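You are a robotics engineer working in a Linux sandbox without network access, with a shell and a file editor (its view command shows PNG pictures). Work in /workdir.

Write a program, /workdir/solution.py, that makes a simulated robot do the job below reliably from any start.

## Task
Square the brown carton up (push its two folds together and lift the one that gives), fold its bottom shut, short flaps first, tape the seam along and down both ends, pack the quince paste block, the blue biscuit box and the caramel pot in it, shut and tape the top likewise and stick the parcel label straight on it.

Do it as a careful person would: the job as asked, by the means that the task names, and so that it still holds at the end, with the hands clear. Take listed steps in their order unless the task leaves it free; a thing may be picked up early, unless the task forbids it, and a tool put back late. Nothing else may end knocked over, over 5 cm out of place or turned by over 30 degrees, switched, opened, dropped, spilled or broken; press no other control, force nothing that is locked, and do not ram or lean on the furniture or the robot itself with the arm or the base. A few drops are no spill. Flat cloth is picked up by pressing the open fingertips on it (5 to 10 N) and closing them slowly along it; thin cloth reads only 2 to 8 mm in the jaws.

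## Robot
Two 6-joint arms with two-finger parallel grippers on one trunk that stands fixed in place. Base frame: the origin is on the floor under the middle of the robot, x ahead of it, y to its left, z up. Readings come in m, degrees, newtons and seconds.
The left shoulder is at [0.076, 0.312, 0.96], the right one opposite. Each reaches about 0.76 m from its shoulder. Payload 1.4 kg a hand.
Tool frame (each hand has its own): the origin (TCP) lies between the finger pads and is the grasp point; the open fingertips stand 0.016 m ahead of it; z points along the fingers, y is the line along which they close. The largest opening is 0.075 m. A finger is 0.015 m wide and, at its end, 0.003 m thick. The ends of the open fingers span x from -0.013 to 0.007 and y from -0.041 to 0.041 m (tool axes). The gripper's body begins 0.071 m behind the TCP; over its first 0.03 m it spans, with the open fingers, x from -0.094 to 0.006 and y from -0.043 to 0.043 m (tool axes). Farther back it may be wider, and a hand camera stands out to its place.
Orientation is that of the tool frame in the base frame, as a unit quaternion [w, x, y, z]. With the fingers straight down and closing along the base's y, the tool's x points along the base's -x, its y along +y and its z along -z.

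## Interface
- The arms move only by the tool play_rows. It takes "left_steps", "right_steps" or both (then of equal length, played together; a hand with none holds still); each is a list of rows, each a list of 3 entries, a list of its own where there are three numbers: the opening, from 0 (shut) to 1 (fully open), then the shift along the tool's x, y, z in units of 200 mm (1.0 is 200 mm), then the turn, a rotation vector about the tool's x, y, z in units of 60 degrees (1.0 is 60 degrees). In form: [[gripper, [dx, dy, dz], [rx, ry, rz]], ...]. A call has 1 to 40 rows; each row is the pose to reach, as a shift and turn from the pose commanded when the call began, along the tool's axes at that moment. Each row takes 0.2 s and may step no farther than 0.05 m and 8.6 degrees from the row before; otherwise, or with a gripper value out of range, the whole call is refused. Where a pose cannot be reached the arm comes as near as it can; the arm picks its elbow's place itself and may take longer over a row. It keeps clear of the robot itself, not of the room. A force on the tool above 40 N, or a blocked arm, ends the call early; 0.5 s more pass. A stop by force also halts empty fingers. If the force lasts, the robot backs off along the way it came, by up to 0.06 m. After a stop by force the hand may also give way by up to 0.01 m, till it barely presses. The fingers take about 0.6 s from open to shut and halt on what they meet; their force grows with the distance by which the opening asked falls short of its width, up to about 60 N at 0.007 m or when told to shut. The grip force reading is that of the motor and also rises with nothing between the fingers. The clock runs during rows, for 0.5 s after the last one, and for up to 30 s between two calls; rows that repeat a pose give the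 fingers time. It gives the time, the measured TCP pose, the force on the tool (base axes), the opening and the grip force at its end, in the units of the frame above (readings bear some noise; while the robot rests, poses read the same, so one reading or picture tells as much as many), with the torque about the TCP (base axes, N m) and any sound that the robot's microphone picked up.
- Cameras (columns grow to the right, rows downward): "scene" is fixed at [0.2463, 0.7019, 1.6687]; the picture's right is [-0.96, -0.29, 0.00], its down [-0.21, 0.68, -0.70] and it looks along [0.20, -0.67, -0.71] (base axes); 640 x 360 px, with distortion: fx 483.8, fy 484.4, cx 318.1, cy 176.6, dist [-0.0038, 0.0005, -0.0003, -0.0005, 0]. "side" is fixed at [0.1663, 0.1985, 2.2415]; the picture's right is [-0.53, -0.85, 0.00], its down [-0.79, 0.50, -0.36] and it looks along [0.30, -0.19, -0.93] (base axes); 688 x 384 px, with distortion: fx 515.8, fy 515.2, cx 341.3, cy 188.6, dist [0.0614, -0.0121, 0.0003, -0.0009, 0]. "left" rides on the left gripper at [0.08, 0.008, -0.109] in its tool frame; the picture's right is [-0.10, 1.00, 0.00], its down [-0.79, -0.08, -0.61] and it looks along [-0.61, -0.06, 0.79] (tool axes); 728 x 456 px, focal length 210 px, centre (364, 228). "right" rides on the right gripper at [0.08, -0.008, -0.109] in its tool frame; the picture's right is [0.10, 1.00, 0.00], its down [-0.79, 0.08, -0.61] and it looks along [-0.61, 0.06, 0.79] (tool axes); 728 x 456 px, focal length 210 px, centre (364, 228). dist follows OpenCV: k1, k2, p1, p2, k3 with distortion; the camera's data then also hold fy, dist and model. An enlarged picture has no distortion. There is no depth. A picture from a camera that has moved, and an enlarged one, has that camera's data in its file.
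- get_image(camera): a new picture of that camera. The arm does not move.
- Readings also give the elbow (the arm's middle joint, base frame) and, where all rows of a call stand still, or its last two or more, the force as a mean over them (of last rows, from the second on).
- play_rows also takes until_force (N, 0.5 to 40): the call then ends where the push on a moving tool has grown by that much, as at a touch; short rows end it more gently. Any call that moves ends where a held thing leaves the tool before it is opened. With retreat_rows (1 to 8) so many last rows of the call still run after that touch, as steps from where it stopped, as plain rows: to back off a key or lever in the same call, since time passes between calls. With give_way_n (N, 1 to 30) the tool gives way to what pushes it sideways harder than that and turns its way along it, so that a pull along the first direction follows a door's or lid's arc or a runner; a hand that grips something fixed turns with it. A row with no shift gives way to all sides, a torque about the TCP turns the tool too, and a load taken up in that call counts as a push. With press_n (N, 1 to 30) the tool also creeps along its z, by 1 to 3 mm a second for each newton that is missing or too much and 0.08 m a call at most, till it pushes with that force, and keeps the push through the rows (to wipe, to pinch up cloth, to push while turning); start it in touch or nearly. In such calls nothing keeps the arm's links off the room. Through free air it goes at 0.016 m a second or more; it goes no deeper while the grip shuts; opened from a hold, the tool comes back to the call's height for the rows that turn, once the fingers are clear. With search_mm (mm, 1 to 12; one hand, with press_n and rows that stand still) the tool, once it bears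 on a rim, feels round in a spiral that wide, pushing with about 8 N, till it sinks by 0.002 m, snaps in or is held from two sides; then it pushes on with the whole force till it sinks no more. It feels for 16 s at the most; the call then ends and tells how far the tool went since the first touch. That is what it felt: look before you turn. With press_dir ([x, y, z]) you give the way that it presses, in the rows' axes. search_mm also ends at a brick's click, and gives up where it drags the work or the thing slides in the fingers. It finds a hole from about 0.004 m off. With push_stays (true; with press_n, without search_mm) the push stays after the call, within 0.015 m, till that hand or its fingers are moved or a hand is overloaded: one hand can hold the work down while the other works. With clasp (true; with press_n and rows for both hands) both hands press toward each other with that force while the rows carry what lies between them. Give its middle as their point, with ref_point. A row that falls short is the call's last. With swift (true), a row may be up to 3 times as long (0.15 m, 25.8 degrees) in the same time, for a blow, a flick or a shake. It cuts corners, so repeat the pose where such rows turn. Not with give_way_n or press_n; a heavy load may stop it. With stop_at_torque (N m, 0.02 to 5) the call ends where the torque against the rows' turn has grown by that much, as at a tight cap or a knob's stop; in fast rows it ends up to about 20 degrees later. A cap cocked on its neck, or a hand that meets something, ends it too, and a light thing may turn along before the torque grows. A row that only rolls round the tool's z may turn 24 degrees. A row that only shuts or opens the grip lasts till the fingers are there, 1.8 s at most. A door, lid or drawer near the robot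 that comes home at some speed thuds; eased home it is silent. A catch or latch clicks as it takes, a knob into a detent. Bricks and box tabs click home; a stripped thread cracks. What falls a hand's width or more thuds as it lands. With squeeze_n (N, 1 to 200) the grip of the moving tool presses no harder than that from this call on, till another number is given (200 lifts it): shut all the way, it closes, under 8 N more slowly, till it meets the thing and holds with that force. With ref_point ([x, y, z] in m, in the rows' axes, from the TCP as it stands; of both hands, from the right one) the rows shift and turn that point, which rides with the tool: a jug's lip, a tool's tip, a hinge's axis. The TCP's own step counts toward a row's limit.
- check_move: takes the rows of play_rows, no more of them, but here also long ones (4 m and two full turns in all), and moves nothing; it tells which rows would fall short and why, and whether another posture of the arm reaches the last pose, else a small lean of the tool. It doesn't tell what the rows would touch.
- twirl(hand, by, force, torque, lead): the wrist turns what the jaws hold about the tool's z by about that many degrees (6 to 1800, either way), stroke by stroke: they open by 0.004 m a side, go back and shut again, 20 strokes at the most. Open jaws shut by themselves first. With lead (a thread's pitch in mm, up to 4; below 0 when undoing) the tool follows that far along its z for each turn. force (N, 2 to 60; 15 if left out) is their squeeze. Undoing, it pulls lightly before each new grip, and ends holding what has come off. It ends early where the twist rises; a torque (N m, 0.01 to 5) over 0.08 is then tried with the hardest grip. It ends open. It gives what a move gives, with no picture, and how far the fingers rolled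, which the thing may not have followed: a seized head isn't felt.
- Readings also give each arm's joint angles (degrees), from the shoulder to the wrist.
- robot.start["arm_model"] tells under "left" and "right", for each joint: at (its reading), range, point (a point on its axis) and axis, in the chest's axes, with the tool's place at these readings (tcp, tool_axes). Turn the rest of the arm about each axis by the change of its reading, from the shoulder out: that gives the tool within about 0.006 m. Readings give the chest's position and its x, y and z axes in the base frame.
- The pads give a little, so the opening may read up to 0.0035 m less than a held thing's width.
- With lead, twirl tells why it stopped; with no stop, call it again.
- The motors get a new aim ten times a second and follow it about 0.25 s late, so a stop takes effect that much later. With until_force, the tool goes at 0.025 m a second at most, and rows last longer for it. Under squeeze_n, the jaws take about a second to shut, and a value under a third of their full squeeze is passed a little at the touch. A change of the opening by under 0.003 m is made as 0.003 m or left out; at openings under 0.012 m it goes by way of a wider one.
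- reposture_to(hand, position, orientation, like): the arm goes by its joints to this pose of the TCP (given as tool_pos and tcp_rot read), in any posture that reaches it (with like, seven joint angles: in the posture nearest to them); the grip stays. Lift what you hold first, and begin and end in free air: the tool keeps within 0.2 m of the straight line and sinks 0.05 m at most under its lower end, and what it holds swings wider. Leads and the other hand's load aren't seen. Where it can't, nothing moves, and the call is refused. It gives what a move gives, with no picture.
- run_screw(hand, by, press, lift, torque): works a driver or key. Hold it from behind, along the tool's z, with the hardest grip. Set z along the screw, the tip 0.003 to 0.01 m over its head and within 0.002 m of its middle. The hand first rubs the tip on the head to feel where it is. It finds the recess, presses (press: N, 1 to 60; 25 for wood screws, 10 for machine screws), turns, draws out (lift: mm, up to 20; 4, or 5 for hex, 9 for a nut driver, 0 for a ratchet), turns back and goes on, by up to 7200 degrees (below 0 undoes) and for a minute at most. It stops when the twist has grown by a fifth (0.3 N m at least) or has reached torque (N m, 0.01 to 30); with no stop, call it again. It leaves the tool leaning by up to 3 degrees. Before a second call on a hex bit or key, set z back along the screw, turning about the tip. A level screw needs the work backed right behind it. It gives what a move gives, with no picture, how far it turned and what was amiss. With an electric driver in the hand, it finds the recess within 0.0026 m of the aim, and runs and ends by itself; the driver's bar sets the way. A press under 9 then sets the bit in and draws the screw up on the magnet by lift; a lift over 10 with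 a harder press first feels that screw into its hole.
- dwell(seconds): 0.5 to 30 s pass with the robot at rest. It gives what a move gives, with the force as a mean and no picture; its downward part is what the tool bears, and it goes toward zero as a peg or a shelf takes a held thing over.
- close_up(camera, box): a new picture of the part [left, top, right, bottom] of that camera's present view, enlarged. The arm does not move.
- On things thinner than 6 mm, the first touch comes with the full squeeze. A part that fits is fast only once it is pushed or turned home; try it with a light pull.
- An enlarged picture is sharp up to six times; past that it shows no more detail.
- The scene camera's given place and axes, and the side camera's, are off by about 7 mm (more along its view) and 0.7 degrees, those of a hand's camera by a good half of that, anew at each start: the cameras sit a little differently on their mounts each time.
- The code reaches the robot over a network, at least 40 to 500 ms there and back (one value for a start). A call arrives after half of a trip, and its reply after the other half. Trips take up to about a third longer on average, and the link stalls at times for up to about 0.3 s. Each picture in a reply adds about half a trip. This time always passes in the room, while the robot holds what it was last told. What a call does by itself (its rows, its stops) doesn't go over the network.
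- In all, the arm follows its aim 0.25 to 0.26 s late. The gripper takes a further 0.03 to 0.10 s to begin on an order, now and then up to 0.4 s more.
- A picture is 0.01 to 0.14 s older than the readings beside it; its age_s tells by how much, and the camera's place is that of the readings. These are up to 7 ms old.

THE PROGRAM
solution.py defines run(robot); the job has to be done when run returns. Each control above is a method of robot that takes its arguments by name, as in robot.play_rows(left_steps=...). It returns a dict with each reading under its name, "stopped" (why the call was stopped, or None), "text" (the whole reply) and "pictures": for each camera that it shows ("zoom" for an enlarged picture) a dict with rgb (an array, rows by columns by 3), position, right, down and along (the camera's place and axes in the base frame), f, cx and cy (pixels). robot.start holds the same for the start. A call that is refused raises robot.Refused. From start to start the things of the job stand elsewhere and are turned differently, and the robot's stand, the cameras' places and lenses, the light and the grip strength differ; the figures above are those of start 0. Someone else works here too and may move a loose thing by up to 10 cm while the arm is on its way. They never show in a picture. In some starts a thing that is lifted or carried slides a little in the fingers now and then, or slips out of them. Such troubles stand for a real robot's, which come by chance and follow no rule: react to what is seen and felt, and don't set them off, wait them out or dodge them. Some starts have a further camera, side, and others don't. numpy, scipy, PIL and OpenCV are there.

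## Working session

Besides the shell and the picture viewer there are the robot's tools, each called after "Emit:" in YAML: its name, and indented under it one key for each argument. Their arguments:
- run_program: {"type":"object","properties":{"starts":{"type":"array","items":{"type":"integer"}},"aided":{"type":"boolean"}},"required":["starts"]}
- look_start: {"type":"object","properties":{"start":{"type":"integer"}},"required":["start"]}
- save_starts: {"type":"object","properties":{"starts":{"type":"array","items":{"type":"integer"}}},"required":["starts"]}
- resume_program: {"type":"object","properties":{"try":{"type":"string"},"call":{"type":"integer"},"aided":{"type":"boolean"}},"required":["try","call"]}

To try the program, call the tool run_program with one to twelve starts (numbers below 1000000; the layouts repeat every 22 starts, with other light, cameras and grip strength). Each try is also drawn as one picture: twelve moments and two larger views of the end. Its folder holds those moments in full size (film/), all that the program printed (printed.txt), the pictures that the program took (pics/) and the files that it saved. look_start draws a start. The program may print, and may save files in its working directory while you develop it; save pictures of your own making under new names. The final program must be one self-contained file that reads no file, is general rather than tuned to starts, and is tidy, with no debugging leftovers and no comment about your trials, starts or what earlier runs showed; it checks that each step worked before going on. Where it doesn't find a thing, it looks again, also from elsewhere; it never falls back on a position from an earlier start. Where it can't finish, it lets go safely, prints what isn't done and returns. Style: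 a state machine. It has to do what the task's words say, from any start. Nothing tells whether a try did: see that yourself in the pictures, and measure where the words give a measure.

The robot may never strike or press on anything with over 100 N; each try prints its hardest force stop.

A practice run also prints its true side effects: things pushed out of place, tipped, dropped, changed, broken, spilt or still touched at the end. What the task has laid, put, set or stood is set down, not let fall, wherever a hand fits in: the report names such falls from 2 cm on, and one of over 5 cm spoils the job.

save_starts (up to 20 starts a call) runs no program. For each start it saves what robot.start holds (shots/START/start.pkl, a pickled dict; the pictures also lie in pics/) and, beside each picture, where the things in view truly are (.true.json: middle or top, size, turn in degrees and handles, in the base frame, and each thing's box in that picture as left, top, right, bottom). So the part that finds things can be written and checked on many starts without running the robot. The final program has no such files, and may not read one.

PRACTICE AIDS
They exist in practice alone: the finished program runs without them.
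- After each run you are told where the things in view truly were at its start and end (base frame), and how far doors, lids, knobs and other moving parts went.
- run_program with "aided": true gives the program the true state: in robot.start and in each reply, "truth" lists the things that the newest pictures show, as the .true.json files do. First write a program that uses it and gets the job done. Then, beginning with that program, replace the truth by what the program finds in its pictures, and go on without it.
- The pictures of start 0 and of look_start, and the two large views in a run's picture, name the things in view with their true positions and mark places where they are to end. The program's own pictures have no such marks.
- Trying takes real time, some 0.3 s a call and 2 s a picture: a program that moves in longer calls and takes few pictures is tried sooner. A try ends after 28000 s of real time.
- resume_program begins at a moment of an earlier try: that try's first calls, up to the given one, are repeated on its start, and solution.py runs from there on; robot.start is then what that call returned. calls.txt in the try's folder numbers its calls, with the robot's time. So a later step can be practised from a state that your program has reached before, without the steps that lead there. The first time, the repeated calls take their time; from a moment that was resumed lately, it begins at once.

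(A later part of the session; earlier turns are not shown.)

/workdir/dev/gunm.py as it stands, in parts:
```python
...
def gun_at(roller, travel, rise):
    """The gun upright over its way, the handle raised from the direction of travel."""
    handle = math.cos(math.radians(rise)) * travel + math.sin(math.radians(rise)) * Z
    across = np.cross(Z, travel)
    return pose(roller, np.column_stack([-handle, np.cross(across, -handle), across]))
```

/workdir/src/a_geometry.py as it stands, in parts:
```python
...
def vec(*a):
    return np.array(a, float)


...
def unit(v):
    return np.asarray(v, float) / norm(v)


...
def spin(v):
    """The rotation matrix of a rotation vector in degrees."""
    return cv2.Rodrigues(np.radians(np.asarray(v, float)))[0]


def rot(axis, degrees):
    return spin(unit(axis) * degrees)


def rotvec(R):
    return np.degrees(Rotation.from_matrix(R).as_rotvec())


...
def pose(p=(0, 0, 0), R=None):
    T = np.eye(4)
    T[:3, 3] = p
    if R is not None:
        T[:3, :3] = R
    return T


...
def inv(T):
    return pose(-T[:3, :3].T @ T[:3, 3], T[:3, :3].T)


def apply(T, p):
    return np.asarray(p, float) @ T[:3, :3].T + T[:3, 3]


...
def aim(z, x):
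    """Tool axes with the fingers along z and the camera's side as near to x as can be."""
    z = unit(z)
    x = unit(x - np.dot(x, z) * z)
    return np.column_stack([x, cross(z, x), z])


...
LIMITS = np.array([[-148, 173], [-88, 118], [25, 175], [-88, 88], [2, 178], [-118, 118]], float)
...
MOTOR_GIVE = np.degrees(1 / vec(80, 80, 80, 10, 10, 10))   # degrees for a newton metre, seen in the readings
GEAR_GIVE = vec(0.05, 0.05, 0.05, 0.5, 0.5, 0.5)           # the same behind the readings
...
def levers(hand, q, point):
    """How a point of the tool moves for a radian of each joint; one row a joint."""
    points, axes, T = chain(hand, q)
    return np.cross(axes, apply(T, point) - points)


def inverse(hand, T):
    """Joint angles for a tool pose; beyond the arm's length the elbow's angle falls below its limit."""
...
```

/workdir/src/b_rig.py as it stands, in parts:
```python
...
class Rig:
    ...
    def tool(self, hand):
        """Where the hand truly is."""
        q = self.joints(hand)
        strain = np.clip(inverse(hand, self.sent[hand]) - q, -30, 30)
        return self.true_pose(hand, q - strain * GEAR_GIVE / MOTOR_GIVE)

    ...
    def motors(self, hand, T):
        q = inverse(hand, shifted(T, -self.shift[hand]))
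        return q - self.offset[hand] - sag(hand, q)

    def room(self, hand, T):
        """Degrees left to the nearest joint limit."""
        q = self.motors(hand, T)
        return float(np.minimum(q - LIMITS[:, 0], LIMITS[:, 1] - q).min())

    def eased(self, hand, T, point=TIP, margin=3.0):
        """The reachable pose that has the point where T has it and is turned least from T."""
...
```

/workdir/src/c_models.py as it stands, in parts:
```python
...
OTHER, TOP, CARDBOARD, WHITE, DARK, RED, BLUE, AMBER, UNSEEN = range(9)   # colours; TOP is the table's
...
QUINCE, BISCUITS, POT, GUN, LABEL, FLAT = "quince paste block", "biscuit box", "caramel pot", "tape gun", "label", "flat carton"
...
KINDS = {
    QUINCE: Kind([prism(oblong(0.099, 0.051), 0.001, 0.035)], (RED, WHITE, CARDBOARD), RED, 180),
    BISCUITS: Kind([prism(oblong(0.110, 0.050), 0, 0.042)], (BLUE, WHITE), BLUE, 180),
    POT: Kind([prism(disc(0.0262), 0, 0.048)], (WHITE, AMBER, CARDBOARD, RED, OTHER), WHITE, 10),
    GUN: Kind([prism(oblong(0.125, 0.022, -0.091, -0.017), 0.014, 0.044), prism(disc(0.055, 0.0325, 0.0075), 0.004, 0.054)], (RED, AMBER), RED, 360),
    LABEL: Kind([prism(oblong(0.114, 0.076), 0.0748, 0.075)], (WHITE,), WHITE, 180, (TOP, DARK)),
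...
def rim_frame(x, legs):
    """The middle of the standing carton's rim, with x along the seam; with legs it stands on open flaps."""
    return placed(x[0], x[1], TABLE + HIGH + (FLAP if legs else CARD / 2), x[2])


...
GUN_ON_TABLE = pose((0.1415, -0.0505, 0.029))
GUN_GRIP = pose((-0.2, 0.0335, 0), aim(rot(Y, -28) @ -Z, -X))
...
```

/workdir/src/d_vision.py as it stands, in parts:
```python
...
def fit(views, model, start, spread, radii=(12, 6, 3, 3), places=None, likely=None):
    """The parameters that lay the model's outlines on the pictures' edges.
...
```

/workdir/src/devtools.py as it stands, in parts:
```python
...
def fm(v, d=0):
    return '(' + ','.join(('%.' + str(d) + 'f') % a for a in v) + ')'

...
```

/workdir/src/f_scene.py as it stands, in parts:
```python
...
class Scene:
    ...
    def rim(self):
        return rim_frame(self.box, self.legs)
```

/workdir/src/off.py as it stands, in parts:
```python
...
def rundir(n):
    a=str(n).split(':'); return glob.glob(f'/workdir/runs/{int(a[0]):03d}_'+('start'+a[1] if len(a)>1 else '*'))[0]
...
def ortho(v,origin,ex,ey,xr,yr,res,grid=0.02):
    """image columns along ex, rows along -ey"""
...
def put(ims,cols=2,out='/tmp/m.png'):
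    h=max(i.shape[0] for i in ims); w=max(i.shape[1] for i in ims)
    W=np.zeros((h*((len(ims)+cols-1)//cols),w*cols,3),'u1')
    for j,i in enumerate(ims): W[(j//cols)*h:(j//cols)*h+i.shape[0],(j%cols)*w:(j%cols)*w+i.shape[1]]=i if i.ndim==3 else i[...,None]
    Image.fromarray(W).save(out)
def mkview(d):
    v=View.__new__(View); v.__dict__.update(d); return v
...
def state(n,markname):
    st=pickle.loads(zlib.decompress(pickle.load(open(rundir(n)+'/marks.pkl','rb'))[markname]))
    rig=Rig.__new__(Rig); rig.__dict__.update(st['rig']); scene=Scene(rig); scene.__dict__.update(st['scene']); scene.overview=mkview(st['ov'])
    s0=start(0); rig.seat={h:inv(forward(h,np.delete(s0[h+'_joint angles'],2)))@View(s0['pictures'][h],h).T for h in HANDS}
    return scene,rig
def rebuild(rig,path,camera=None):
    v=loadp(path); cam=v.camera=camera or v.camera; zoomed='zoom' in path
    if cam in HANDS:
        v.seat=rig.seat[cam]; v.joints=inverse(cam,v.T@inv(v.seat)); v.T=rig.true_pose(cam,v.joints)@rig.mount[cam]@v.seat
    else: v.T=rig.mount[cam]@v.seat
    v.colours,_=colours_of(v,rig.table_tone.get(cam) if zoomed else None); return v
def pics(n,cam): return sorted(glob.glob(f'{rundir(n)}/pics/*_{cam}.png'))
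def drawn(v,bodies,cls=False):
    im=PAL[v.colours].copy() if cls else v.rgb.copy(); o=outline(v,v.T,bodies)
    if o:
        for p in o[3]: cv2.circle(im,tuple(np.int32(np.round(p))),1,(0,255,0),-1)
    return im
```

View /tmp/m.png

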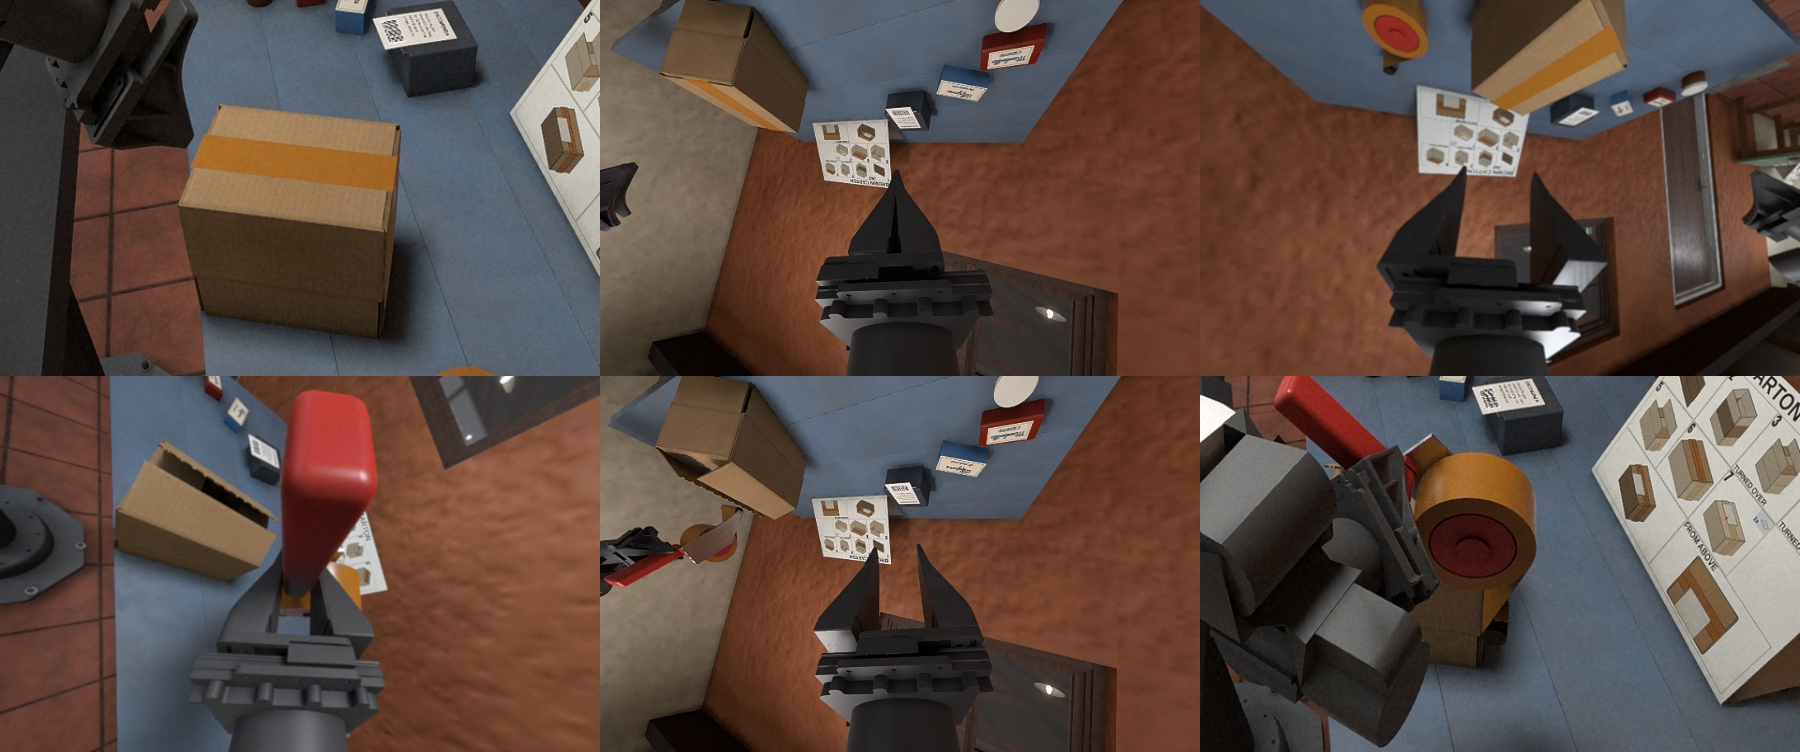

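```bash
cd /workdir/src; cat > /tmp/t.py <<'E'
exec(open('/workdir/src/off.py').read())
r=rundir(62); scene,rig=state(62,'tapedB'); W=scene.rim()
V=[mkview(d) for d in pickle.load(open(r+'/v201.pkl','rb'))[0]]
ims=[ortho(v,apply(W,(-.1085,0,0)),-W[:3,1],Z,(-.09,.09),(-.12,.03),.0004) for v in V[1:]]
ims.append(ortho(V[0],apply(W,(.1085,0,0)),W[:3,1],Z,(-.09,.09),(-.12,.03),.0004))
put(ims,3)
E
python3 /tmp/t.py; ls /workdir/*.png /workdir/*/sheet* 2>/dev/null; grep -l -i "sheet\|instruction" ../shots/0/pics/*.true.json; python3 -c "
import json
for t in json.load(open('/workdir/shots/0/pics/000_scene.true.json'))['things']:
    if 'flap' not in t['name'] and 'wall' not in t['name']: print(t)"
```

```text
{'name': 'brown carton', 'centre': [0.511, -0.118, 0.742], 'size': [0.21, 0.101, 0.004], 'yaw': -80.0, 'tilt': 0, 'foot_top_z': [0.74, 0.743], 'box': [290, 226, 332, 233]}
{'name': 'quince paste block', 'centre': [0.629, 0.25, 0.758], 'size': [0.1, 0.052, 0.036], 'yaw': 25.0, 'tilt': 0, 'foot_top_z': [0.74, 0.776], 'box': [184, 287, 236, 321]}
{'name': 'brown carton inside', 'top': [0.467, -0.125, 0.813], 'size': [0.198, 0.128], 'yaw': -80.0}
{'name': 'blue biscuit box', 'centre': [0.497, 0.12, 0.761], 'size': [0.11, 0.05, 0.042], 'yaw': -5.0, 'tilt': 0, 'foot_top_z': [0.74, 0.782], 'box': [263, 248, 318, 291]}
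{'name': 'caramel pot', 'centre': [0.458, 0.241, 0.764], 'size': [0.054, 0.054, 0.048], 'yaw': 73.0, 'tilt': 0, 'foot_top_z': [0.74, 0.788], 'box': [274, 304, 302, 333]}
{'name': 'parcel label', 'centre': [0.722, 0.029, 0.815], 'size': [0.076, 0.114, 0.0], 'yaw': -103.0, 'tilt': 0, 'foot_top_z': [0.814, 0.816], 'box': [184, 183, 242, 222]}
```

View /tmp/m.png

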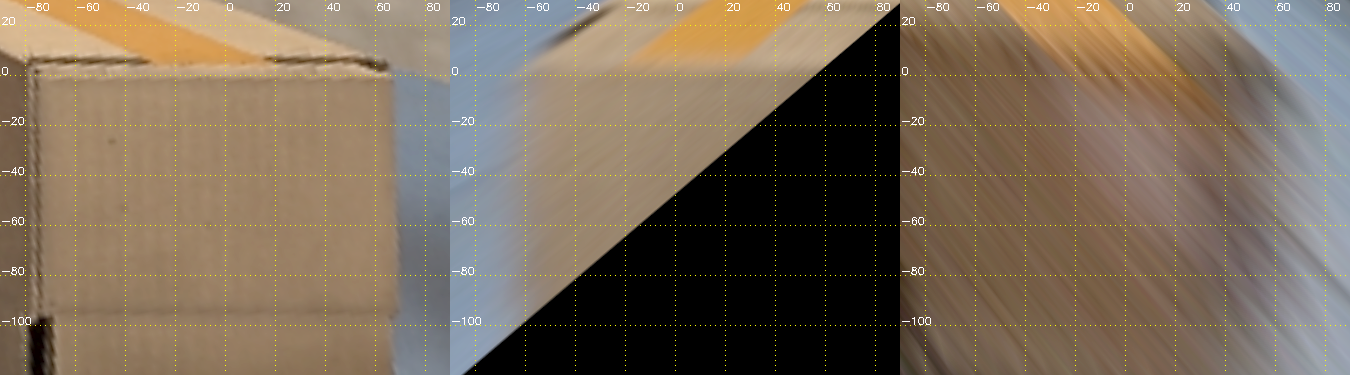

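```bash
cd /workdir/src; cat > /tmp/t.py <<'E'
exec(open('/workdir/src/off.py').read())
scene,rig=state(62,'tapedB')
for legs in (True,False):
  for spot in [(.40,-.13,-5),(.43,-.19,-13),(.43,-.21,-16),(.426,-.218,-22),(.47,-.15,-15),(.46,-.2,-20)]:
    W=rim_frame(spot,legs); f=lambda *w: round(rig.room('right',W@gun_at(*w)@GUN_GRIP))
    print(legs,spot,'far',[f(.125,-.042,r) for r in (76,80)],[f(.122,.022,r) for r in (70,78)],'near top',[f(-.12,.016,r) for r in (30,35,40,45,50)],'low',[f(-.12,-.052,r) for r in (30,35,40,45,55,60)], fm(rig.motors('right',W@gun_at(-.12,.016,40)@GUN_GRIP)))
E
python3 /tmp/t.py; cat ../dev/gunm.py | head -40; grep -n -i "rip" ../runs/04[0-9]*/printed.txt ../runs/05[0-2]*/printed.txt | awk -F: '{print $1}' | uniq -c
```

```text
True (0.4, -0.13, -5) far [21, 21] [21, 19] near top [-7, -1, 2, 3, 5] low [-30, -19, -7, 3, 6, 7] (35,-81,155,36,64,116)
True (0.43, -0.19, -13) far [24, 24] [24, 14] near top [-8, 1, 10, 11, 12] low [-31, -16, -2, 9, 13, 14] (10,-78,154,38,48,108)
True (0.43, -0.21, -16) far [25, 25] [24, 14] near top [-9, 0, 8, 11, 13] low [-33, -19, -5, 8, 14, 15] (7,-80,154,40,48,108)
True (0.426, -0.218, -22) far [18, 18] [18, 18] near top [-7, -6, -6, -5, -3] low [-22, -16, -8, -5, -2, -1] (41,-82,155,34,86,124)
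True (0.47, -0.15, -15) far [11, 11] [11, 10] near top [3, 1, -1, -3, -4] low [-5, -1, -1, -3, -5, -5] (35,-62,156,14,73,119)
True (0.46, -0.2, -20) far [14, 15] [14, 14] near top [2, 0, -1, -2, -2] low [-9, -1, -1, -2, -2, -2] (28,-71,156,23,72,119)
False (0.4, -0.13, -5) far [21, 21] [21, 21] near top [-31, -20, -8, 3, 5] low [-83, -64, -39, -13, 0, 5] (35,-96,170,35,64,116)
False (0.43, -0.19, -13) far [24, 24] [24, 24] near top [-32, -17, -3, 9, 12] low [-82, -59, -29, -6, 2, 7] (10,-91,169,35,48,108)
False (0.43, -0.21, -16) far [25, 25] [24, 25] near top [-34, -19, -5, 7, 13] low [-82, -61, -33, -6, 2, 7] (7,-93,169,38,48,108)
False (0.426, -0.218, -22) far [18, 18] [18, 18] near top [-23, -17, -9, -5, -3] low [-81, -62, -42, -21, -2, -1] (41,-97,170,33,86,124)
False (0.47, -0.15, -15) far [11, 11] [11, 10] near top [-6, -1, -1, -3, -4] low [-84, -36, -12, -7, -5, -5] (35,-62,172,-2,73,119)
False (0.46, -0.2, -20) far [14, 15] [14, 14] near top [-9, -1, -1, -2, -2] low [-85, -32, -12, -9, -2, -2] (28,-78,172,14,72,119)

# ---------------------------------------------------------------- the tape gun
# Gun frame: origin in the middle of the roller, x from the handle to the roller, y toward the blade.

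ROLLER = 0.012
GUN_MIDDLE = vec(-0.1415, 0.0505, 0)


def gun_grip(tilt, back=0.205):
    """The tool's pose in the gun frame."""
    return pose((-back, 0.0335, 0.0), aim(rot(Y, -tilt) @ -Z, -X))


def gun_at(roller, travel, rise):
    """The gun upright over its way, the handle raised from the direction of travel."""
    handle = math.cos(math.radians(rise)) * travel + math.sin(math.radians(rise)) * Z
    across = np.cross(Z, travel)
    return pose(roller, np.column_stack([-handle, np.cross(across, -handle), across]))
      2 ../runs/042_start13/printed.txt
      2 ../runs/043_start13/printed.txt
```

```bash
cd /workdir/src; cat > /tmp/t.py <<'E'
exec(open('/workdir/src/off.py').read())
def rm(T):
    q=inverse('right',T); return np.minimum(q-LIMITS[:,0],LIMITS[:,1]-q).min()
import multiprocessing as mp
def job(a):
    tilt,back,legs=a
    G=pose((-back,0.0335,0),aim(rot(Y,-tilt)@-Z,-X))
    P=[gun_at(*w)@G for w in ((0.135,-0.042,80),(0.122,0.022,78),(-0.127,0.016,43),(-0.12,-0.052,43),(-.12,-.052,56))]
    xs=np.arange(.39,.56,.02); ys=np.arange(-.34,-.06,.02); hs=np.arange(-40,25,4)
    M=np.array([[[min(rm(rim_frame((x,y,h),legs)@T) for T in P) for h in hs] for y in ys] for x in xs])
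    R=np.minimum(np.minimum(M[:,:,1:-1],M[:,:,2:]),M[:,:,:-2]); out=[]
    for i,x in enumerate(xs):
        j,k=np.unravel_index(R[i].argmax(),R[i].shape); out.append('%.0f@%.0f,%d'%(R[i,j,k],100*ys[j],hs[k+1]))
    return '%d %.3f %d '%(tilt,back,legs)+' '.join(out)
print('x',np.arange(.39,.56,.02))
with mp.Pool() as p: print('\n'.join(p.map(job,[(t,b,l) for l in (0,1) for t in (10,20,28,36,44) for b in (.18,.2,.23)])))
E
nproc; time python3 /tmp/t.py
```

```text
2
x [0.39 0.41 0.43 0.45 0.47 0.49 0.51 0.53 0.55]
10 0.180 0 -7@-34,-32 -9@-30,-24 -10@-16,-4 -9@-18,-8 -9@-32,-28 -11@-34,-32 -10@-30,-28 -13@-32,-32 -17@-34,-36
10 0.200 0 -12@-20,-8 -8@-6,8 -7@-8,4 -9@-10,0 -8@-16,-8 -7@-28,-24 -11@-30,-28 -14@-32,-32 -17@-34,-36
10 0.230 0 -14@-8,8 -12@-6,8 -11@-8,4 -12@-10,0 -12@-16,-8 -11@-24,-20 -12@-30,-28 -15@-32,-32 -17@-34,-36
20 0.180 0 -4@-12,8 -3@-22,-8 -2@-32,-24 -5@-8,0 -6@-10,-4 -6@-16,-12 -5@-32,-32 -9@-30,-32 -12@-28,-32
20 0.200 0 -8@-14,4 -4@-16,0 -5@-26,-16 -6@-8,0 -7@-10,-4 -7@-16,-12 -6@-32,-32 -10@-30,-32 -13@-28,-32
20 0.230 0 -7@-8,8 -7@-14,0 -6@-16,-4 -5@-30,-24 -8@-32,-28 -8@-20,-16 -9@-28,-28 -12@-26,-28 -15@-24,-28
28 0.180 0 -4@-12,8 -1@-20,-4 -2@-28,-16 -4@-30,-20 -6@-12,-8 -5@-16,-12 -5@-34,-36 -9@-32,-36 -12@-30,-36
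28 0.200 0 -4@-12,8 -3@-16,0 -3@-26,-16 -4@-26,-16 -7@-14,-8 -6@-20,-16 -5@-28,-28 -10@-32,-36 -13@-30,-36
28 0.230 0 -4@-6,8 -4@-10,4 -4@-12,0 -4@-16,-8 -4@-34,-32 -5@-26,-24 -9@-30,-32 -13@-28,-32 -17@-28,-36
36 0.180 0 -0@-14,8 0@-18,0 -0@-28,-16 -3@-30,-20 -5@-14,-8 -5@-20,-16 -4@-28,-28 -10@-28,-32 -14@-28,-36
36 0.200 0 -2@-12,8 -2@-12,4 -1@-18,-4 -2@-34,-28 -3@-30,-24 -4@-26,-24 -8@-30,-32 -13@-30,-36 -15@-28,-36
36 0.230 0 -9@-8,8 -5@-10,4 -8@-10,0 -6@-20,-12 -6@-28,-24 -11@-34,-36 -13@-32,-36 -16@-30,-36 -20@-26,-36
44 0.180 0 0@-14,8 2@-18,0 2@-28,-16 -1@-30,-20 -3@-30,-24 -3@-30,-28 -10@-26,-28 -13@-30,-36 -18@-26,-36
44 0.200 0 -6@-8,8 -4@-12,4 -3@-16,-4 -1@-22,-12 -3@-32,-28 -10@-32,-32 -13@-32,-36 -16@-26,-32 -20@-26,-36
44 0.230 0 -13@-10,8 -14@-12,4 -14@-16,-4 -14@-28,-20 -14@-28,-24 -17@-34,-36 -19@-28,-32 -22@-28,-36 -25@-24,-36
10 0.180 1 -5@-10,4 -4@-12,0 -5@-20,-12 -5@-22,-16 -7@-30,-28 -11@-32,-32 -14@-28,-28 -16@-34,-36 -19@-26,-28
10 0.200 1 -6@-12,0 -7@-14,-4 -5@-22,-16 -6@-22,-16 -9@-30,-28 -12@-32,-32 -14@-28,-28 -16@-30,-32 -20@-32,-36
10 0.230 1 -11@-14,-4 -9@-14,-4 -10@-24,-20 -10@-24,-20 -12@-32,-32 -15@-22,-20 -17@-24,-24 -18@-26,-28 -21@-28,-32
20 0.180 1 0@-12,0 1@-20,-12 1@-28,-24 0@-30,-28 -2@-32,-32 -8@-30,-32 -10@-32,-36 -13@-30,-36 -16@-28,-36
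20 0.200 1 0@-12,0 0@-14,-4 -0@-22,-16 -1@-24,-20 -6@-34,-36 -9@-30,-32 -13@-28,-32 -15@-30,-36 -17@-24,-32
20 0.230 1 -8@-12,0 -8@-16,-8 -7@-24,-20 -7@-26,-24 -11@-30,-32 -13@-32,-36 -16@-24,-28 -18@-28,-36 -19@-26,-36
28 0.180 1 1@-12,0 1@-14,-4 3@-30,-28 1@-24,-20 -3@-34,-36 -8@-26,-28 -12@-30,-36 -14@-28,-36 -18@-26,-36
28 0.200 1 -3@-12,0 -4@-20,-12 -2@-30,-28 -4@-32,-32 -7@-30,-32 -12@-28,-32 -14@-26,-32 -18@-24,-32 -19@-24,-36
28 0.230 1 -14@-10,0 -12@-12,-4 -12@-24,-20 -12@-28,-28 -13@-26,-28 -16@-30,-36 -18@-28,-36 -20@-26,-36 -23@-22,-36
36 0.180 1 -3@-16,-4 -2@-18,-8 -2@-28,-24 -4@-32,-32 -7@-30,-32 -12@-24,-28 -15@-28,-36 -17@-26,-36 -21@-22,-36
36 0.200 1 -10@-12,0 -11@-18,-8 -10@-30,-28 -12@-22,-20 -13@-32,-36 -15@-30,-36 -18@-24,-32 -21@-24,-36 -24@-22,-36
36 0.230 1 -22@-12,0 -20@-12,-4 -20@-10,-8 -20@-28,-28 -20@-28,-32 -21@-28,-36 -22@-26,-36 -26@-22,-36 -28@-18,-36
44 0.180 1 -9@-14,0 -8@-22,-12 -10@-28,-24 -13@-34,-36 -15@-32,-36 -18@-26,-32 -21@-26,-36 -23@-24,-36 -27@-20,-36
44 0.200 1 -18@-14,0 -19@-14,-4 -18@-26,-20 -19@-34,-36 -20@-22,-24 -22@-22,-28 -23@-26,-36 -27@-22,-36 -30@-18,-36
44 0.230 1 -32@-6,0 -30@-6,-4 -29@-8,-8 -29@-16,-16 -29@-28,-32 -29@-28,-36 -30@-24,-36 -32@-20,-36 -37@-14,-36
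real	0m5.905s
user	0m10.685s
sys	0m0.058s
```

```bash
cd /workdir/src; cat > /tmp/t.py <<'E'
exec(open('/workdir/src/off.py').read())
scene,rig=state(62,'tapedB'); roller=inv(GUN_GRIP)[:3,3]; rig.load['right']=(4.5*Z,apply(inv(GUN_GRIP),(-.115,.05,0)))
for legs in (True,False):
  for spot in [(.40,-.13,-5),(.43,-.19,-13),(.43,-.19,-7),(.426,-.218,-22),(.47,-.15,-15),(.47,-.15,-8),(.50,-.2,-18)]:
    W=rim_frame(spot,legs); out=[]
    for w,F in (((.125,-.042,80),(-9,0,0)),((.122,.022,78),(0,0,-11)),((-.1,.014,45),(0,0,-11)),((-.12,-.01,43),(6,0,0)),((-.12,-.052,43),(6,0,0)),((-.12,-.052,56),(6,0,0))):
        T=W@gun_at(*w)@GUN_GRIP; E=rig.eased('right',T,roller,2)
        q=rig.motors('right',E); dq=(MOTOR_GIVE+GEAR_GIVE)*(levers('right',q,roller)@(W[:3,:3]@vec(*F))+levers('right',q,rig.load['right'][1])@rig.load['right'][0])
        over=np.maximum(0,np.maximum(q+dq-LIMITS[:,1]+1,LIMITS[:,0]+1-q-dq))
        out.append(fm(W[:3,:3].T@rotvec(E[:3,:3]@T[:3,:3].T))+('!q%d:%.0f'%(over.argmax()+1,over.max()) if over.max()>0 else ''))
    print(legs,spot,' '.join(out),fm(dq))
E
python3 /tmp/t.py
```

```text
True (0.4, -0.13, -5) (0,0,0) (0,0,0) (0,0,0) (0,0,0) (-0,1,0)!q2:0 (0,0,0) (-1,-1,-3,-15,4,-6)
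True (0.43, -0.19, -13) (0,0,0) (0,0,0) (0,0,0) (0,0,0) (0,0,0) (0,0,0) (-1,-1,-3,-15,3,-6)
True (0.43, -0.19, -7) (0,0,0)!q4:7 (-0,-1,-1) (0,0,0) (0,0,0) (0,0,0) (0,0,0) (-1,-1,-3,-13,-3,-6)
True (0.426, -0.218, -22) (0,0,0) (0,0,0) (0,0,1)!q6:3 (1,0,3) (-0,1,3)!q2:0 (0,0,2) (-1,-1,-2,-14,5,-6)
True (0.47, -0.15, -15) (0,0,0) (0,0,0) (-0,-0,2)!q6:3 (-1,-1,3) (-1,-1,3) (-0,-0,4) (-1,-1,-3,-14,6,-6)
True (0.47, -0.15, -8) (0,0,0) (0,-1,-1) (0,0,0) (0,0,0) (0,0,0) (0,0,0) (-1,-1,-3,-15,3,-6)
True (0.5, -0.2, -18) (0,0,0) (0,-1,-1) (0,0,0) (0,0,0) (0,0,0) (0,0,0) (-1,-1,-3,-15,5,-6)
False (0.4, -0.13, -5) (0,0,0) (0,0,0) (0,0,0) (-1,2,1)!q2:0 (-6,8,4) (-0,1,0) (-1,-1,-3,-15,4,-6)
False (0.43, -0.19, -13) (0,0,0) (0,0,0) (0,0,0) (-0,0,0)!q2:0 (-2,6,6) (0,0,0) (-1,-1,-3,-15,3,-6)
False (0.43, -0.19, -7) (0,0,0) (0,0,0) (0,0,0) (0,0,0) (0,0,1) (0,0,0) (-1,-1,-3,-13,-3,-6)
False (0.426, -0.218, -22) (0,0,0) (0,0,0) (0,0,1)!q6:3 (-1,3,3)!q2:0 (-7,8,4) (-1,2,2) (-1,-1,-3,-15,5,-6)
False (0.47, -0.15, -15) (0,0,0) (0,0,0) (-0,-0,2)!q6:3 (-1,0,3) (-5,5,3) (-0,-0,4) (-1,-2,-3,-14,6,-6)
False (0.47, -0.15, -8) (0,0,0) (0,0,0) (0,0,0) (0,0,0) (-3,4,3) (0,0,0) (-1,-2,-3,-15,3,-6)
False (0.5, -0.2, -18) (0,0,0) (0,0,0) (0,0,0) (0,0,0) (-3,4,2) (0,0,0) (-1,-2,-3,-15,5,-6)
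```

```bash
cd /workdir; grep -i -B0 -A1 "rip\|snap" runs/043_start13/printed.txt | cut -c1-170 | head -20; for r in runs/04[4-9]* runs/05[0-2]*; do echo $r $(grep -c -i "rip" $r/printed.txt); done | tr '\n' ' '; for r in runs/03*; do echo $r $(grep -o "rip" $r/printed.txt | wc -l); done | tr '\n' ' '
```

```text
grip F11.2 L p(457,331,771) e(-1,0,1) 0.1d F(-2,-0,-0) o49.3
up L p(461,332,969) e(1,2,-5) 0.7d F(4,2,1) o49.3
--
grip F8.9 L p(360,183,770) e(-0,1,1) 0.4d F(-0,-0,0) o52.6
up L p(363,183,960) e(2,1,-8) 1.2d F(-1,1,-5) o52.6
runs/044_start13 0 runs/045_start13 0 runs/046_start13 0 runs/047_start13 0 runs/048_start13 0 runs/049_start13 0 runs/050_start13 0 runs/051_start13 0 runs/052_start0 0 runs/052_start20 0 runs/030_start13 1 runs/031_start13 1 runs/032_start13 5 runs/033_start13 1 runs/034_start13 1 runs/035_start13 4 runs/036_start13 16 runs/037_start13 1 runs/038_start13 0 runs/039_start13 0 
```

```bash
cd /workdir; cut -c1-150 runs/036_start13/printed.txt | tail -32
```

```text
  60,14 at (73,-3,11) b (-11,10,-2) F (4,0,6) 
   [call 116 play_rows] heard: rip
  45,14 at (48,1,11) b (-20,12,-2) F (4,-1,7) 
 T: sq92.5 bb=90 fb=90 lb=90 rb=90 p(477,-206,861) x(0.00,0.00,-1.00) y(0.95,-0.32,0.00)
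   [call 121 play_rows] heard: rip
  20,14 at (11,2,10) b (-22,11,-2) F (2,-0,5) 
   [call 122 play_rows] heard: rip, rip
  -10,14 at (-15,1,10) b (-16,10,-2) F (2,-1,6) 
   [call 123 play_rows] heard: rip, rip
  -40,14 at (-47,-1,9) b (-12,9,-2) F (1,1,4) 
   [call 124 play_rows] heard: rip
  -70,14 at (-73,-1,8) b (-7,9,-2) F (1,-1,5) 
   [call 125 play_rows] heard: rip
  -95,14 at (-98,-1,5) b (-5,10,-2) F (2,-2,5) 
MARK edge call 126 t 246.5
  -100,20 at (-101,8,23) b (-3,10,-2) F (-1,-0,-6) 
  -127,16 at (-125,5,23) b (-2,4,-3) F (2,-0,-3) 
  -127,16 at (-127,2,16) b (-3,1,-8) F (-1,1,-2) 
  -127,-10 at (-129,-0,-13) b (-3,-0,-9) F (0,0,-4) 
   [call 132 play_rows] heard: rip
  -120,-10 at (-56,-21,49) b (-2,-0,-7) F (-0,-2,-3) 
   [call 133 play_rows] heard: snap
  -120,-30 at (-49,-6,15) b (-2,15,-35) F (-0,-1,-1) 
  -120,-50 at (-41,4,15) b (-2,19,-35) F (-1,-2,-1) 
MARK low call 135 t 260.6
  -120,-50 at (-32,17,14) b (-2,17,-35) F (-1,-0,-1) 
   [call 138 play_rows] heard: rip
  -120,-50 at (-18,13,12) b (-2,5,-35) F (-2,1,-1) 
   [call 140 play_rows] heard: rip
  -120,-50 at (-1,12,11) b (-2,-4,-35) F (-3,2,2) 
 T: sq92.5 bb=90 fb=90 lb=90 rb=90 p(495,-212,861) x(0.00,-0.00,-1.00) y(0.96,-0.27,0.00)
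MARK cut call 141 t 267.3
```

```bash
cd /workdir/src; cat > /tmp/t.py <<'E'
exec(open('/workdir/src/off.py').read())
r=rundir(62); ims=[]
HANDLE=np.array([(x,y,z) for x,k in ((-0.17,0),(-0.289,0),(-0.295,0.005)) for y,z in [(0.0335+a*(0.011-k-c),b*(0.015-k-d)) for a in (-1,1) for b in (-1,1) for c,d in ((0,0.004),(0.004,0))]])
for n in ('gun0','gun1B'):
    V,(grip,tool,th)=pickle.load(open(f'{r}/{n}.pkl','rb')); v=mkview(V[0])
    print(fm((inv(GUN_GRIP)@grip)[:3,3]*1000,1),fm(rotvec((inv(GUN_GRIP)@grip)[:3,:3]),1))
    def model(x): return [([apply(tool@pose((x[0],x[3],x[1]),rot(Y,x[2]))@inv(grip),HANDLE)],(RED,),(OTHER,TOP,CARDBOARD,WHITE,AMBER,BLUE))]
    x,votes=fit([v],model,np.zeros(4),(.01,.01,6,.001),(30,15,8,4,3)); print(n,fm(x*(1000,1000,1,1000),1),votes)
    b=model(x)[0][0]+[apply(tool@pose((x[0],x[3],x[1]),rot(Y,x[2]))@inv(grip)@inv(GUN_ON_TABLE),KINDS[GUN].bodies[1])]
    ims+=[drawn(v,b)[:330,230:530],drawn(v,model(np.zeros(4))[0][0],True)[:330,230:530]]
put([cv2.resize(i,None,fx=1.3,fy=1.3) for i in ims],4)
E
python3 /tmp/t.py
```

```text
(-0.1,-0.2,1.5) (0.2,-0.2,-0.5)
gun0 (2.3,-6.7,-1.7,-2.2) [[65.  5.]]
(-0.1,-0.2,1.5) (0.2,-0.2,-0.5)
gun1B (3.7,-3.0,3.5,-1.2) [[72. 15.]]
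```

View /tmp/m.png

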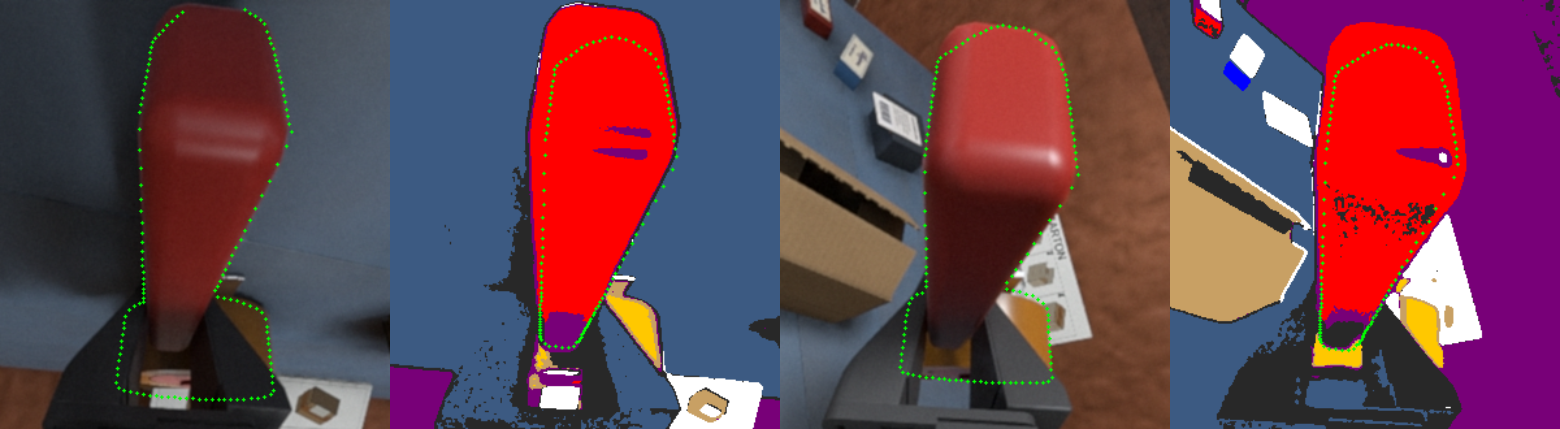

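```bash
cd /workdir/src; cat > /tmp/t.py <<'E'
exec(open('/workdir/src/off.py').read())
r=rundir(62); scene,rig=state(62,'tapedB')
V,(grip,tool,th)=pickle.load(open(f'{r}/gun0.pkl','rb')); v0=mkview(V[0]); S=tool@inv(grip)
hov=[rebuild(rig,f) for f in pics(62,'right')[:2]]
def rounded(lo,hi,r):
    D=np.array([unit(d) for d in itertools.product((0,1),repeat=3) if any(d)])
    return np.array([np.where(np.array(s)>0,hi-r,lo+r)+r*d*s for s in itertools.product((-1,1),repeat=3) for d in D])
def handle(x): return rounded(vec(x[0],x[1]-x[2],-x[3]),vec(-.165,x[1]+x[2],x[3]),x[4])
def model(x): return [([apply(S@pose((0,0,x[5])),handle(x))],(RED,),(OTHER,TOP,CARDBOARD,WHITE,AMBER,BLUE))]
for vs in ([v0],[v0]+hov):
  x,votes=fit(vs,model,vec(-.295,.0335,.011,.017,.005,0),(.01,.003,.003,.005,.003,.003),(30,15,8,4,3,3)); print(fm(x*1000,1),votes)
ims=[drawn(v,model(x)[0][0])[:330,230:530] for v in [v0]+hov]
H=handle(x); ROLL=apply(inv(GUN_ON_TABLE),KINDS[GUN].bodies[1])
for n in ('gun0','gun1B'):
    V,(grip,tool,th)=pickle.load(open(f'{r}/{n}.pkl','rb')); v=mkview(V[0])
    def model(x):
        T=tool@pose((x[0],x[3],x[1]),rot(Y,x[2]))@inv(grip)
        return [([apply(T,H)],(RED,),(OTHER,TOP,CARDBOARD,WHITE,AMBER,BLUE)),([apply(T,ROLL)],(AMBER,),(OTHER,TOP,WHITE))]
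    x,votes=fit([v],model,np.zeros(4),(.01,.01,6,.001),(30,15,8,4,3)); print(n,fm(x*(1000,1000,1,1000),1),votes.ravel(),'roller',fm(1000*(grip@pose((x[0],x[3],x[1]),rot(Y,x[2]))@inv(grip))[:3,3],1))
    if n=='gun1B':
        vs=[mkview(d) for d in V]
        def m2(x):
            T=tool@pose((x[0],x[3],x[1]),rot(Y,x[2]))@inv(grip)
            return [([apply(T,H),apply(T,ROLL)],(RED,AMBER),(OTHER,TOP,WHITE))]
        x2,votes=fit(vs,m2,x,(.01,.01,6,.001),(15,8,4,3)); print('all',fm(x2*(1000,1000,1,1000),1),votes.ravel(),'roller',fm(1000*(grip@pose((x2[0],x2[3],x2[1]),rot(Y,x2[2]))@inv(grip))[:3,3],1))
        ims+=[drawn(v,[t[0][0] for t in model(x)])[:330,230:530],drawn(vs[2],[t[0][0] for t in model(x)])[:330,150:450]]
put([cv2.resize(i,None,fx=1.1,fy=1.1) for i in ims],5)
E
python3 /tmp/t.py
```

```text
(-297.6,31.1,11.2,18.5,5.4,-0.1) [[68.  0.]]
(-295.8,31.9,12.7,20.7,7.1,-5.0) [[107.   0.]]
gun0 (1.4,2.2,-2.1,0.0) [68.  0. 11. 19.] roller (-0.3,0.0,4.7)
gun1B (3.4,7.9,4.6,1.4) [85.  0. 15.  1.] roller (0.2,1.2,-24.7)
all (3.5,7.6,5.0,1.4) [121.  72.] roller (-0.1,1.2,-25.8)
```

View /tmp/m.png

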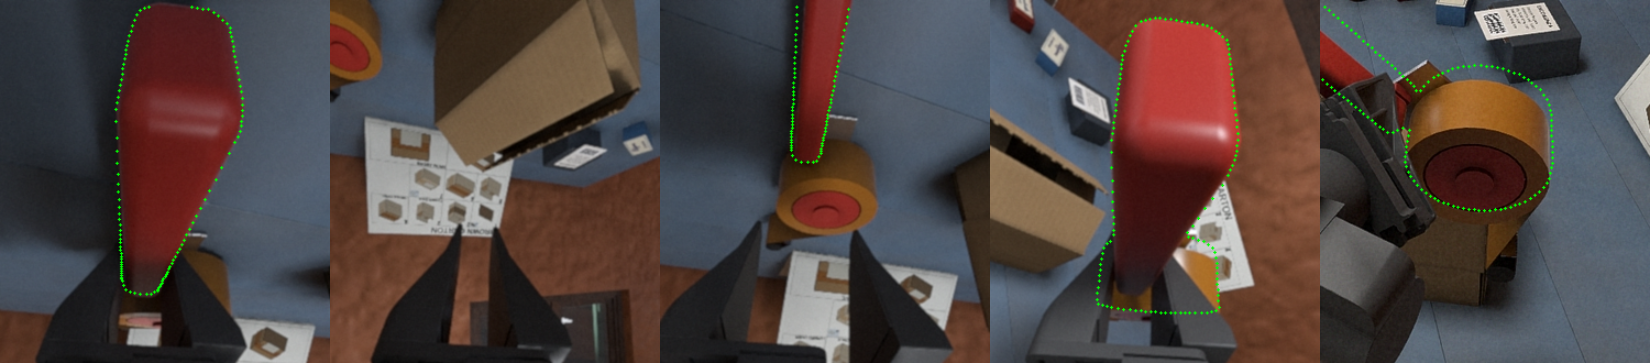

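```bash
cd /workdir/src; cat > /tmp/t.py <<'E'
exec(open('/workdir/src/off.py').read())
r=rundir(62); scene,rig=state(62,'tapedB')
def rounded(lo,hi,r):
    D=np.array([unit(d) for d in itertools.product((0,1),repeat=3) if any(d)])
    return np.array([np.where(np.array(s)>0,hi-r,lo+r)+r*d*s for s in itertools.product((-1,1),repeat=3) for d in D])
H=rounded(vec(-.2976,.031-.0112,-.0185),vec(-.165,.031+.0112,.0185),.0054); ROLL=apply(inv(GUN_ON_TABLE),KINDS[GUN].bodies[1])
V,(grip,tool,th)=pickle.load(open(f'{r}/gun1B.pkl','rb')); vs=[mkview(d) for d in V]
def D(x): return pose((x[0],x[3],x[1]),spin((x[4],x[2],x[5])))
def m2(x):
    T=tool@D(x)@inv(grip)
    return [([apply(T,ROLL)],(RED,AMBER),(OTHER,TOP,WHITE)),([apply(T,H)],(RED,),(OTHER,TOP,WHITE,CARDBOARD,BLUE))]
for use in ([0],[0,1],[0,2],[0,1,2],[1,2]):
    x,votes=fit([vs[i] for i in use],m2,np.zeros(6),(.01,.01,6,.001,1,1),(30,15,8,4,3)); print(use,fm(x*(1000,1000,1,1000,1,1),1),votes.ravel(),'roller',fm(1000*(grip@D(x)@inv(grip))[:3,3],1))
    if len(use)==3: b=[t[0][0] for t in m2(x)]; ims=[drawn(vs[0],b)[:330,230:530],cv2.resize(drawn(vs[1],b)[130:295,0:200],None,fx=2,fy=2),drawn(vs[2],b)[:330,50:450]]
put([cv2.resize(i,None,fx=1.1,fy=1.1) for i in ims],3)
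E
python3 /tmp/t.py
```

```text
[0] (2.2,5.0,6.1,0.9,0.6,-0.1) [16. 15. 77.  7.] roller (-0.7,-0.0,-26.4)
[0, 1] (1.5,3.8,5.1,0.8,0.6,-0.0) [ 29.  15. 100.   2.] roller (-0.4,-0.4,-21.6)
[0, 2] (-1.0,-0.9,0.9,0.5,0.3,0.4) [42. 34. 80. 26.] roller (0.1,-1.2,-1.9)
[0, 1, 2] (-0.7,-0.3,1.4,0.7,0.3,0.2) [ 42.  24. 108.  26.] roller (0.2,-0.5,-4.3)
[1, 2] (2.6,-2.5,8.3,-0.2,0.2,0.2) [36. 30. 42. 13.] roller (-5.6,-1.3,-27.6)
```

View /tmp/m.png

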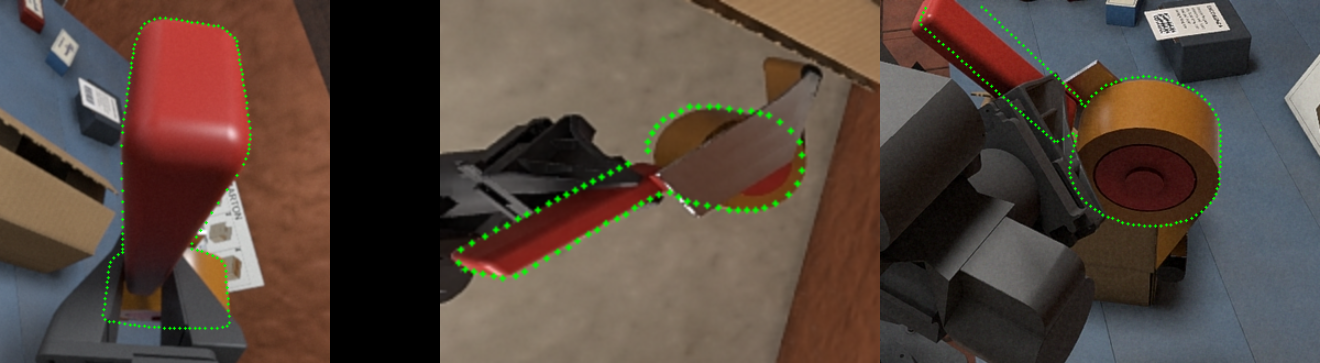

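```bash
cd /workdir/src; cat > /tmp/t.py <<'E'
exec(open('/workdir/src/off.py').read())
r=rundir(62); scene,rig=state(62,'tapedB')
def rounded(lo,hi,r):
    D=np.array([unit(d) for d in itertools.product((0,1),repeat=3) if any(d)])
    return np.array([np.where(np.array(s)>0,hi-r,lo+r)+r*d*s for s in itertools.product((-1,1),repeat=3) for d in D])
ROLL=apply(inv(GUN_ON_TABLE),KINDS[GUN].bodies[1]); ims=[]
for hz,hy,e in ((.0185,.0112,-.2976),(.016,.011,-.298)):
 H=rounded(vec(e,.0325-hy,-hz),vec(-.25,.0325+hy,hz),.0054)
 for n in ('gun0','gun1B'):
    V,(grip,tool,th)=pickle.load(open(f'{r}/{n}.pkl','rb')); v=mkview(V[0]); T=tool@inv(grip)
    e_,vo=fit([v],lambda x:[([apply(T,H+x)],(RED,),(OTHER,TOP,WHITE,CARDBOARD,BLUE))],np.zeros(3),(.01,.003,.01),(40,20,10,5,3))
    d,vr=fit([v],lambda x:[([apply(T,ROLL+(e_[0],0,x[0]))],(AMBER,CARDBOARD),(TOP,WHITE))],np.zeros(1),(.015,),(20,10,5,3))
    print(n,fm(1000*e_,1),vo,fm(1000*d,1),vr)
    ims.append(cv2.resize(drawn(v,[apply(T,ROLL+(e_[0],0,d[0]))],hz>.018)[190:330,300:470],None,fx=2.2,fy=2.2))
put(ims,4)
E
python3 /tmp/t.py
```

```text
gun0 (-0.1,-1.4,0.1) [[79. 10.]] (-11.7) [[13. 20.]]
gun1B (0.4,-0.2,2.5) [[99.  8.]] (-2.3) [[12.  9.]]
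gun0 (-1.2,-1.3,2.8) [[62. 10.]] (-10.8) [[14. 22.]]
gun1B (-0.8,-0.4,4.6) [[74. 11.]] (-1.2) [[11. 10.]]
```

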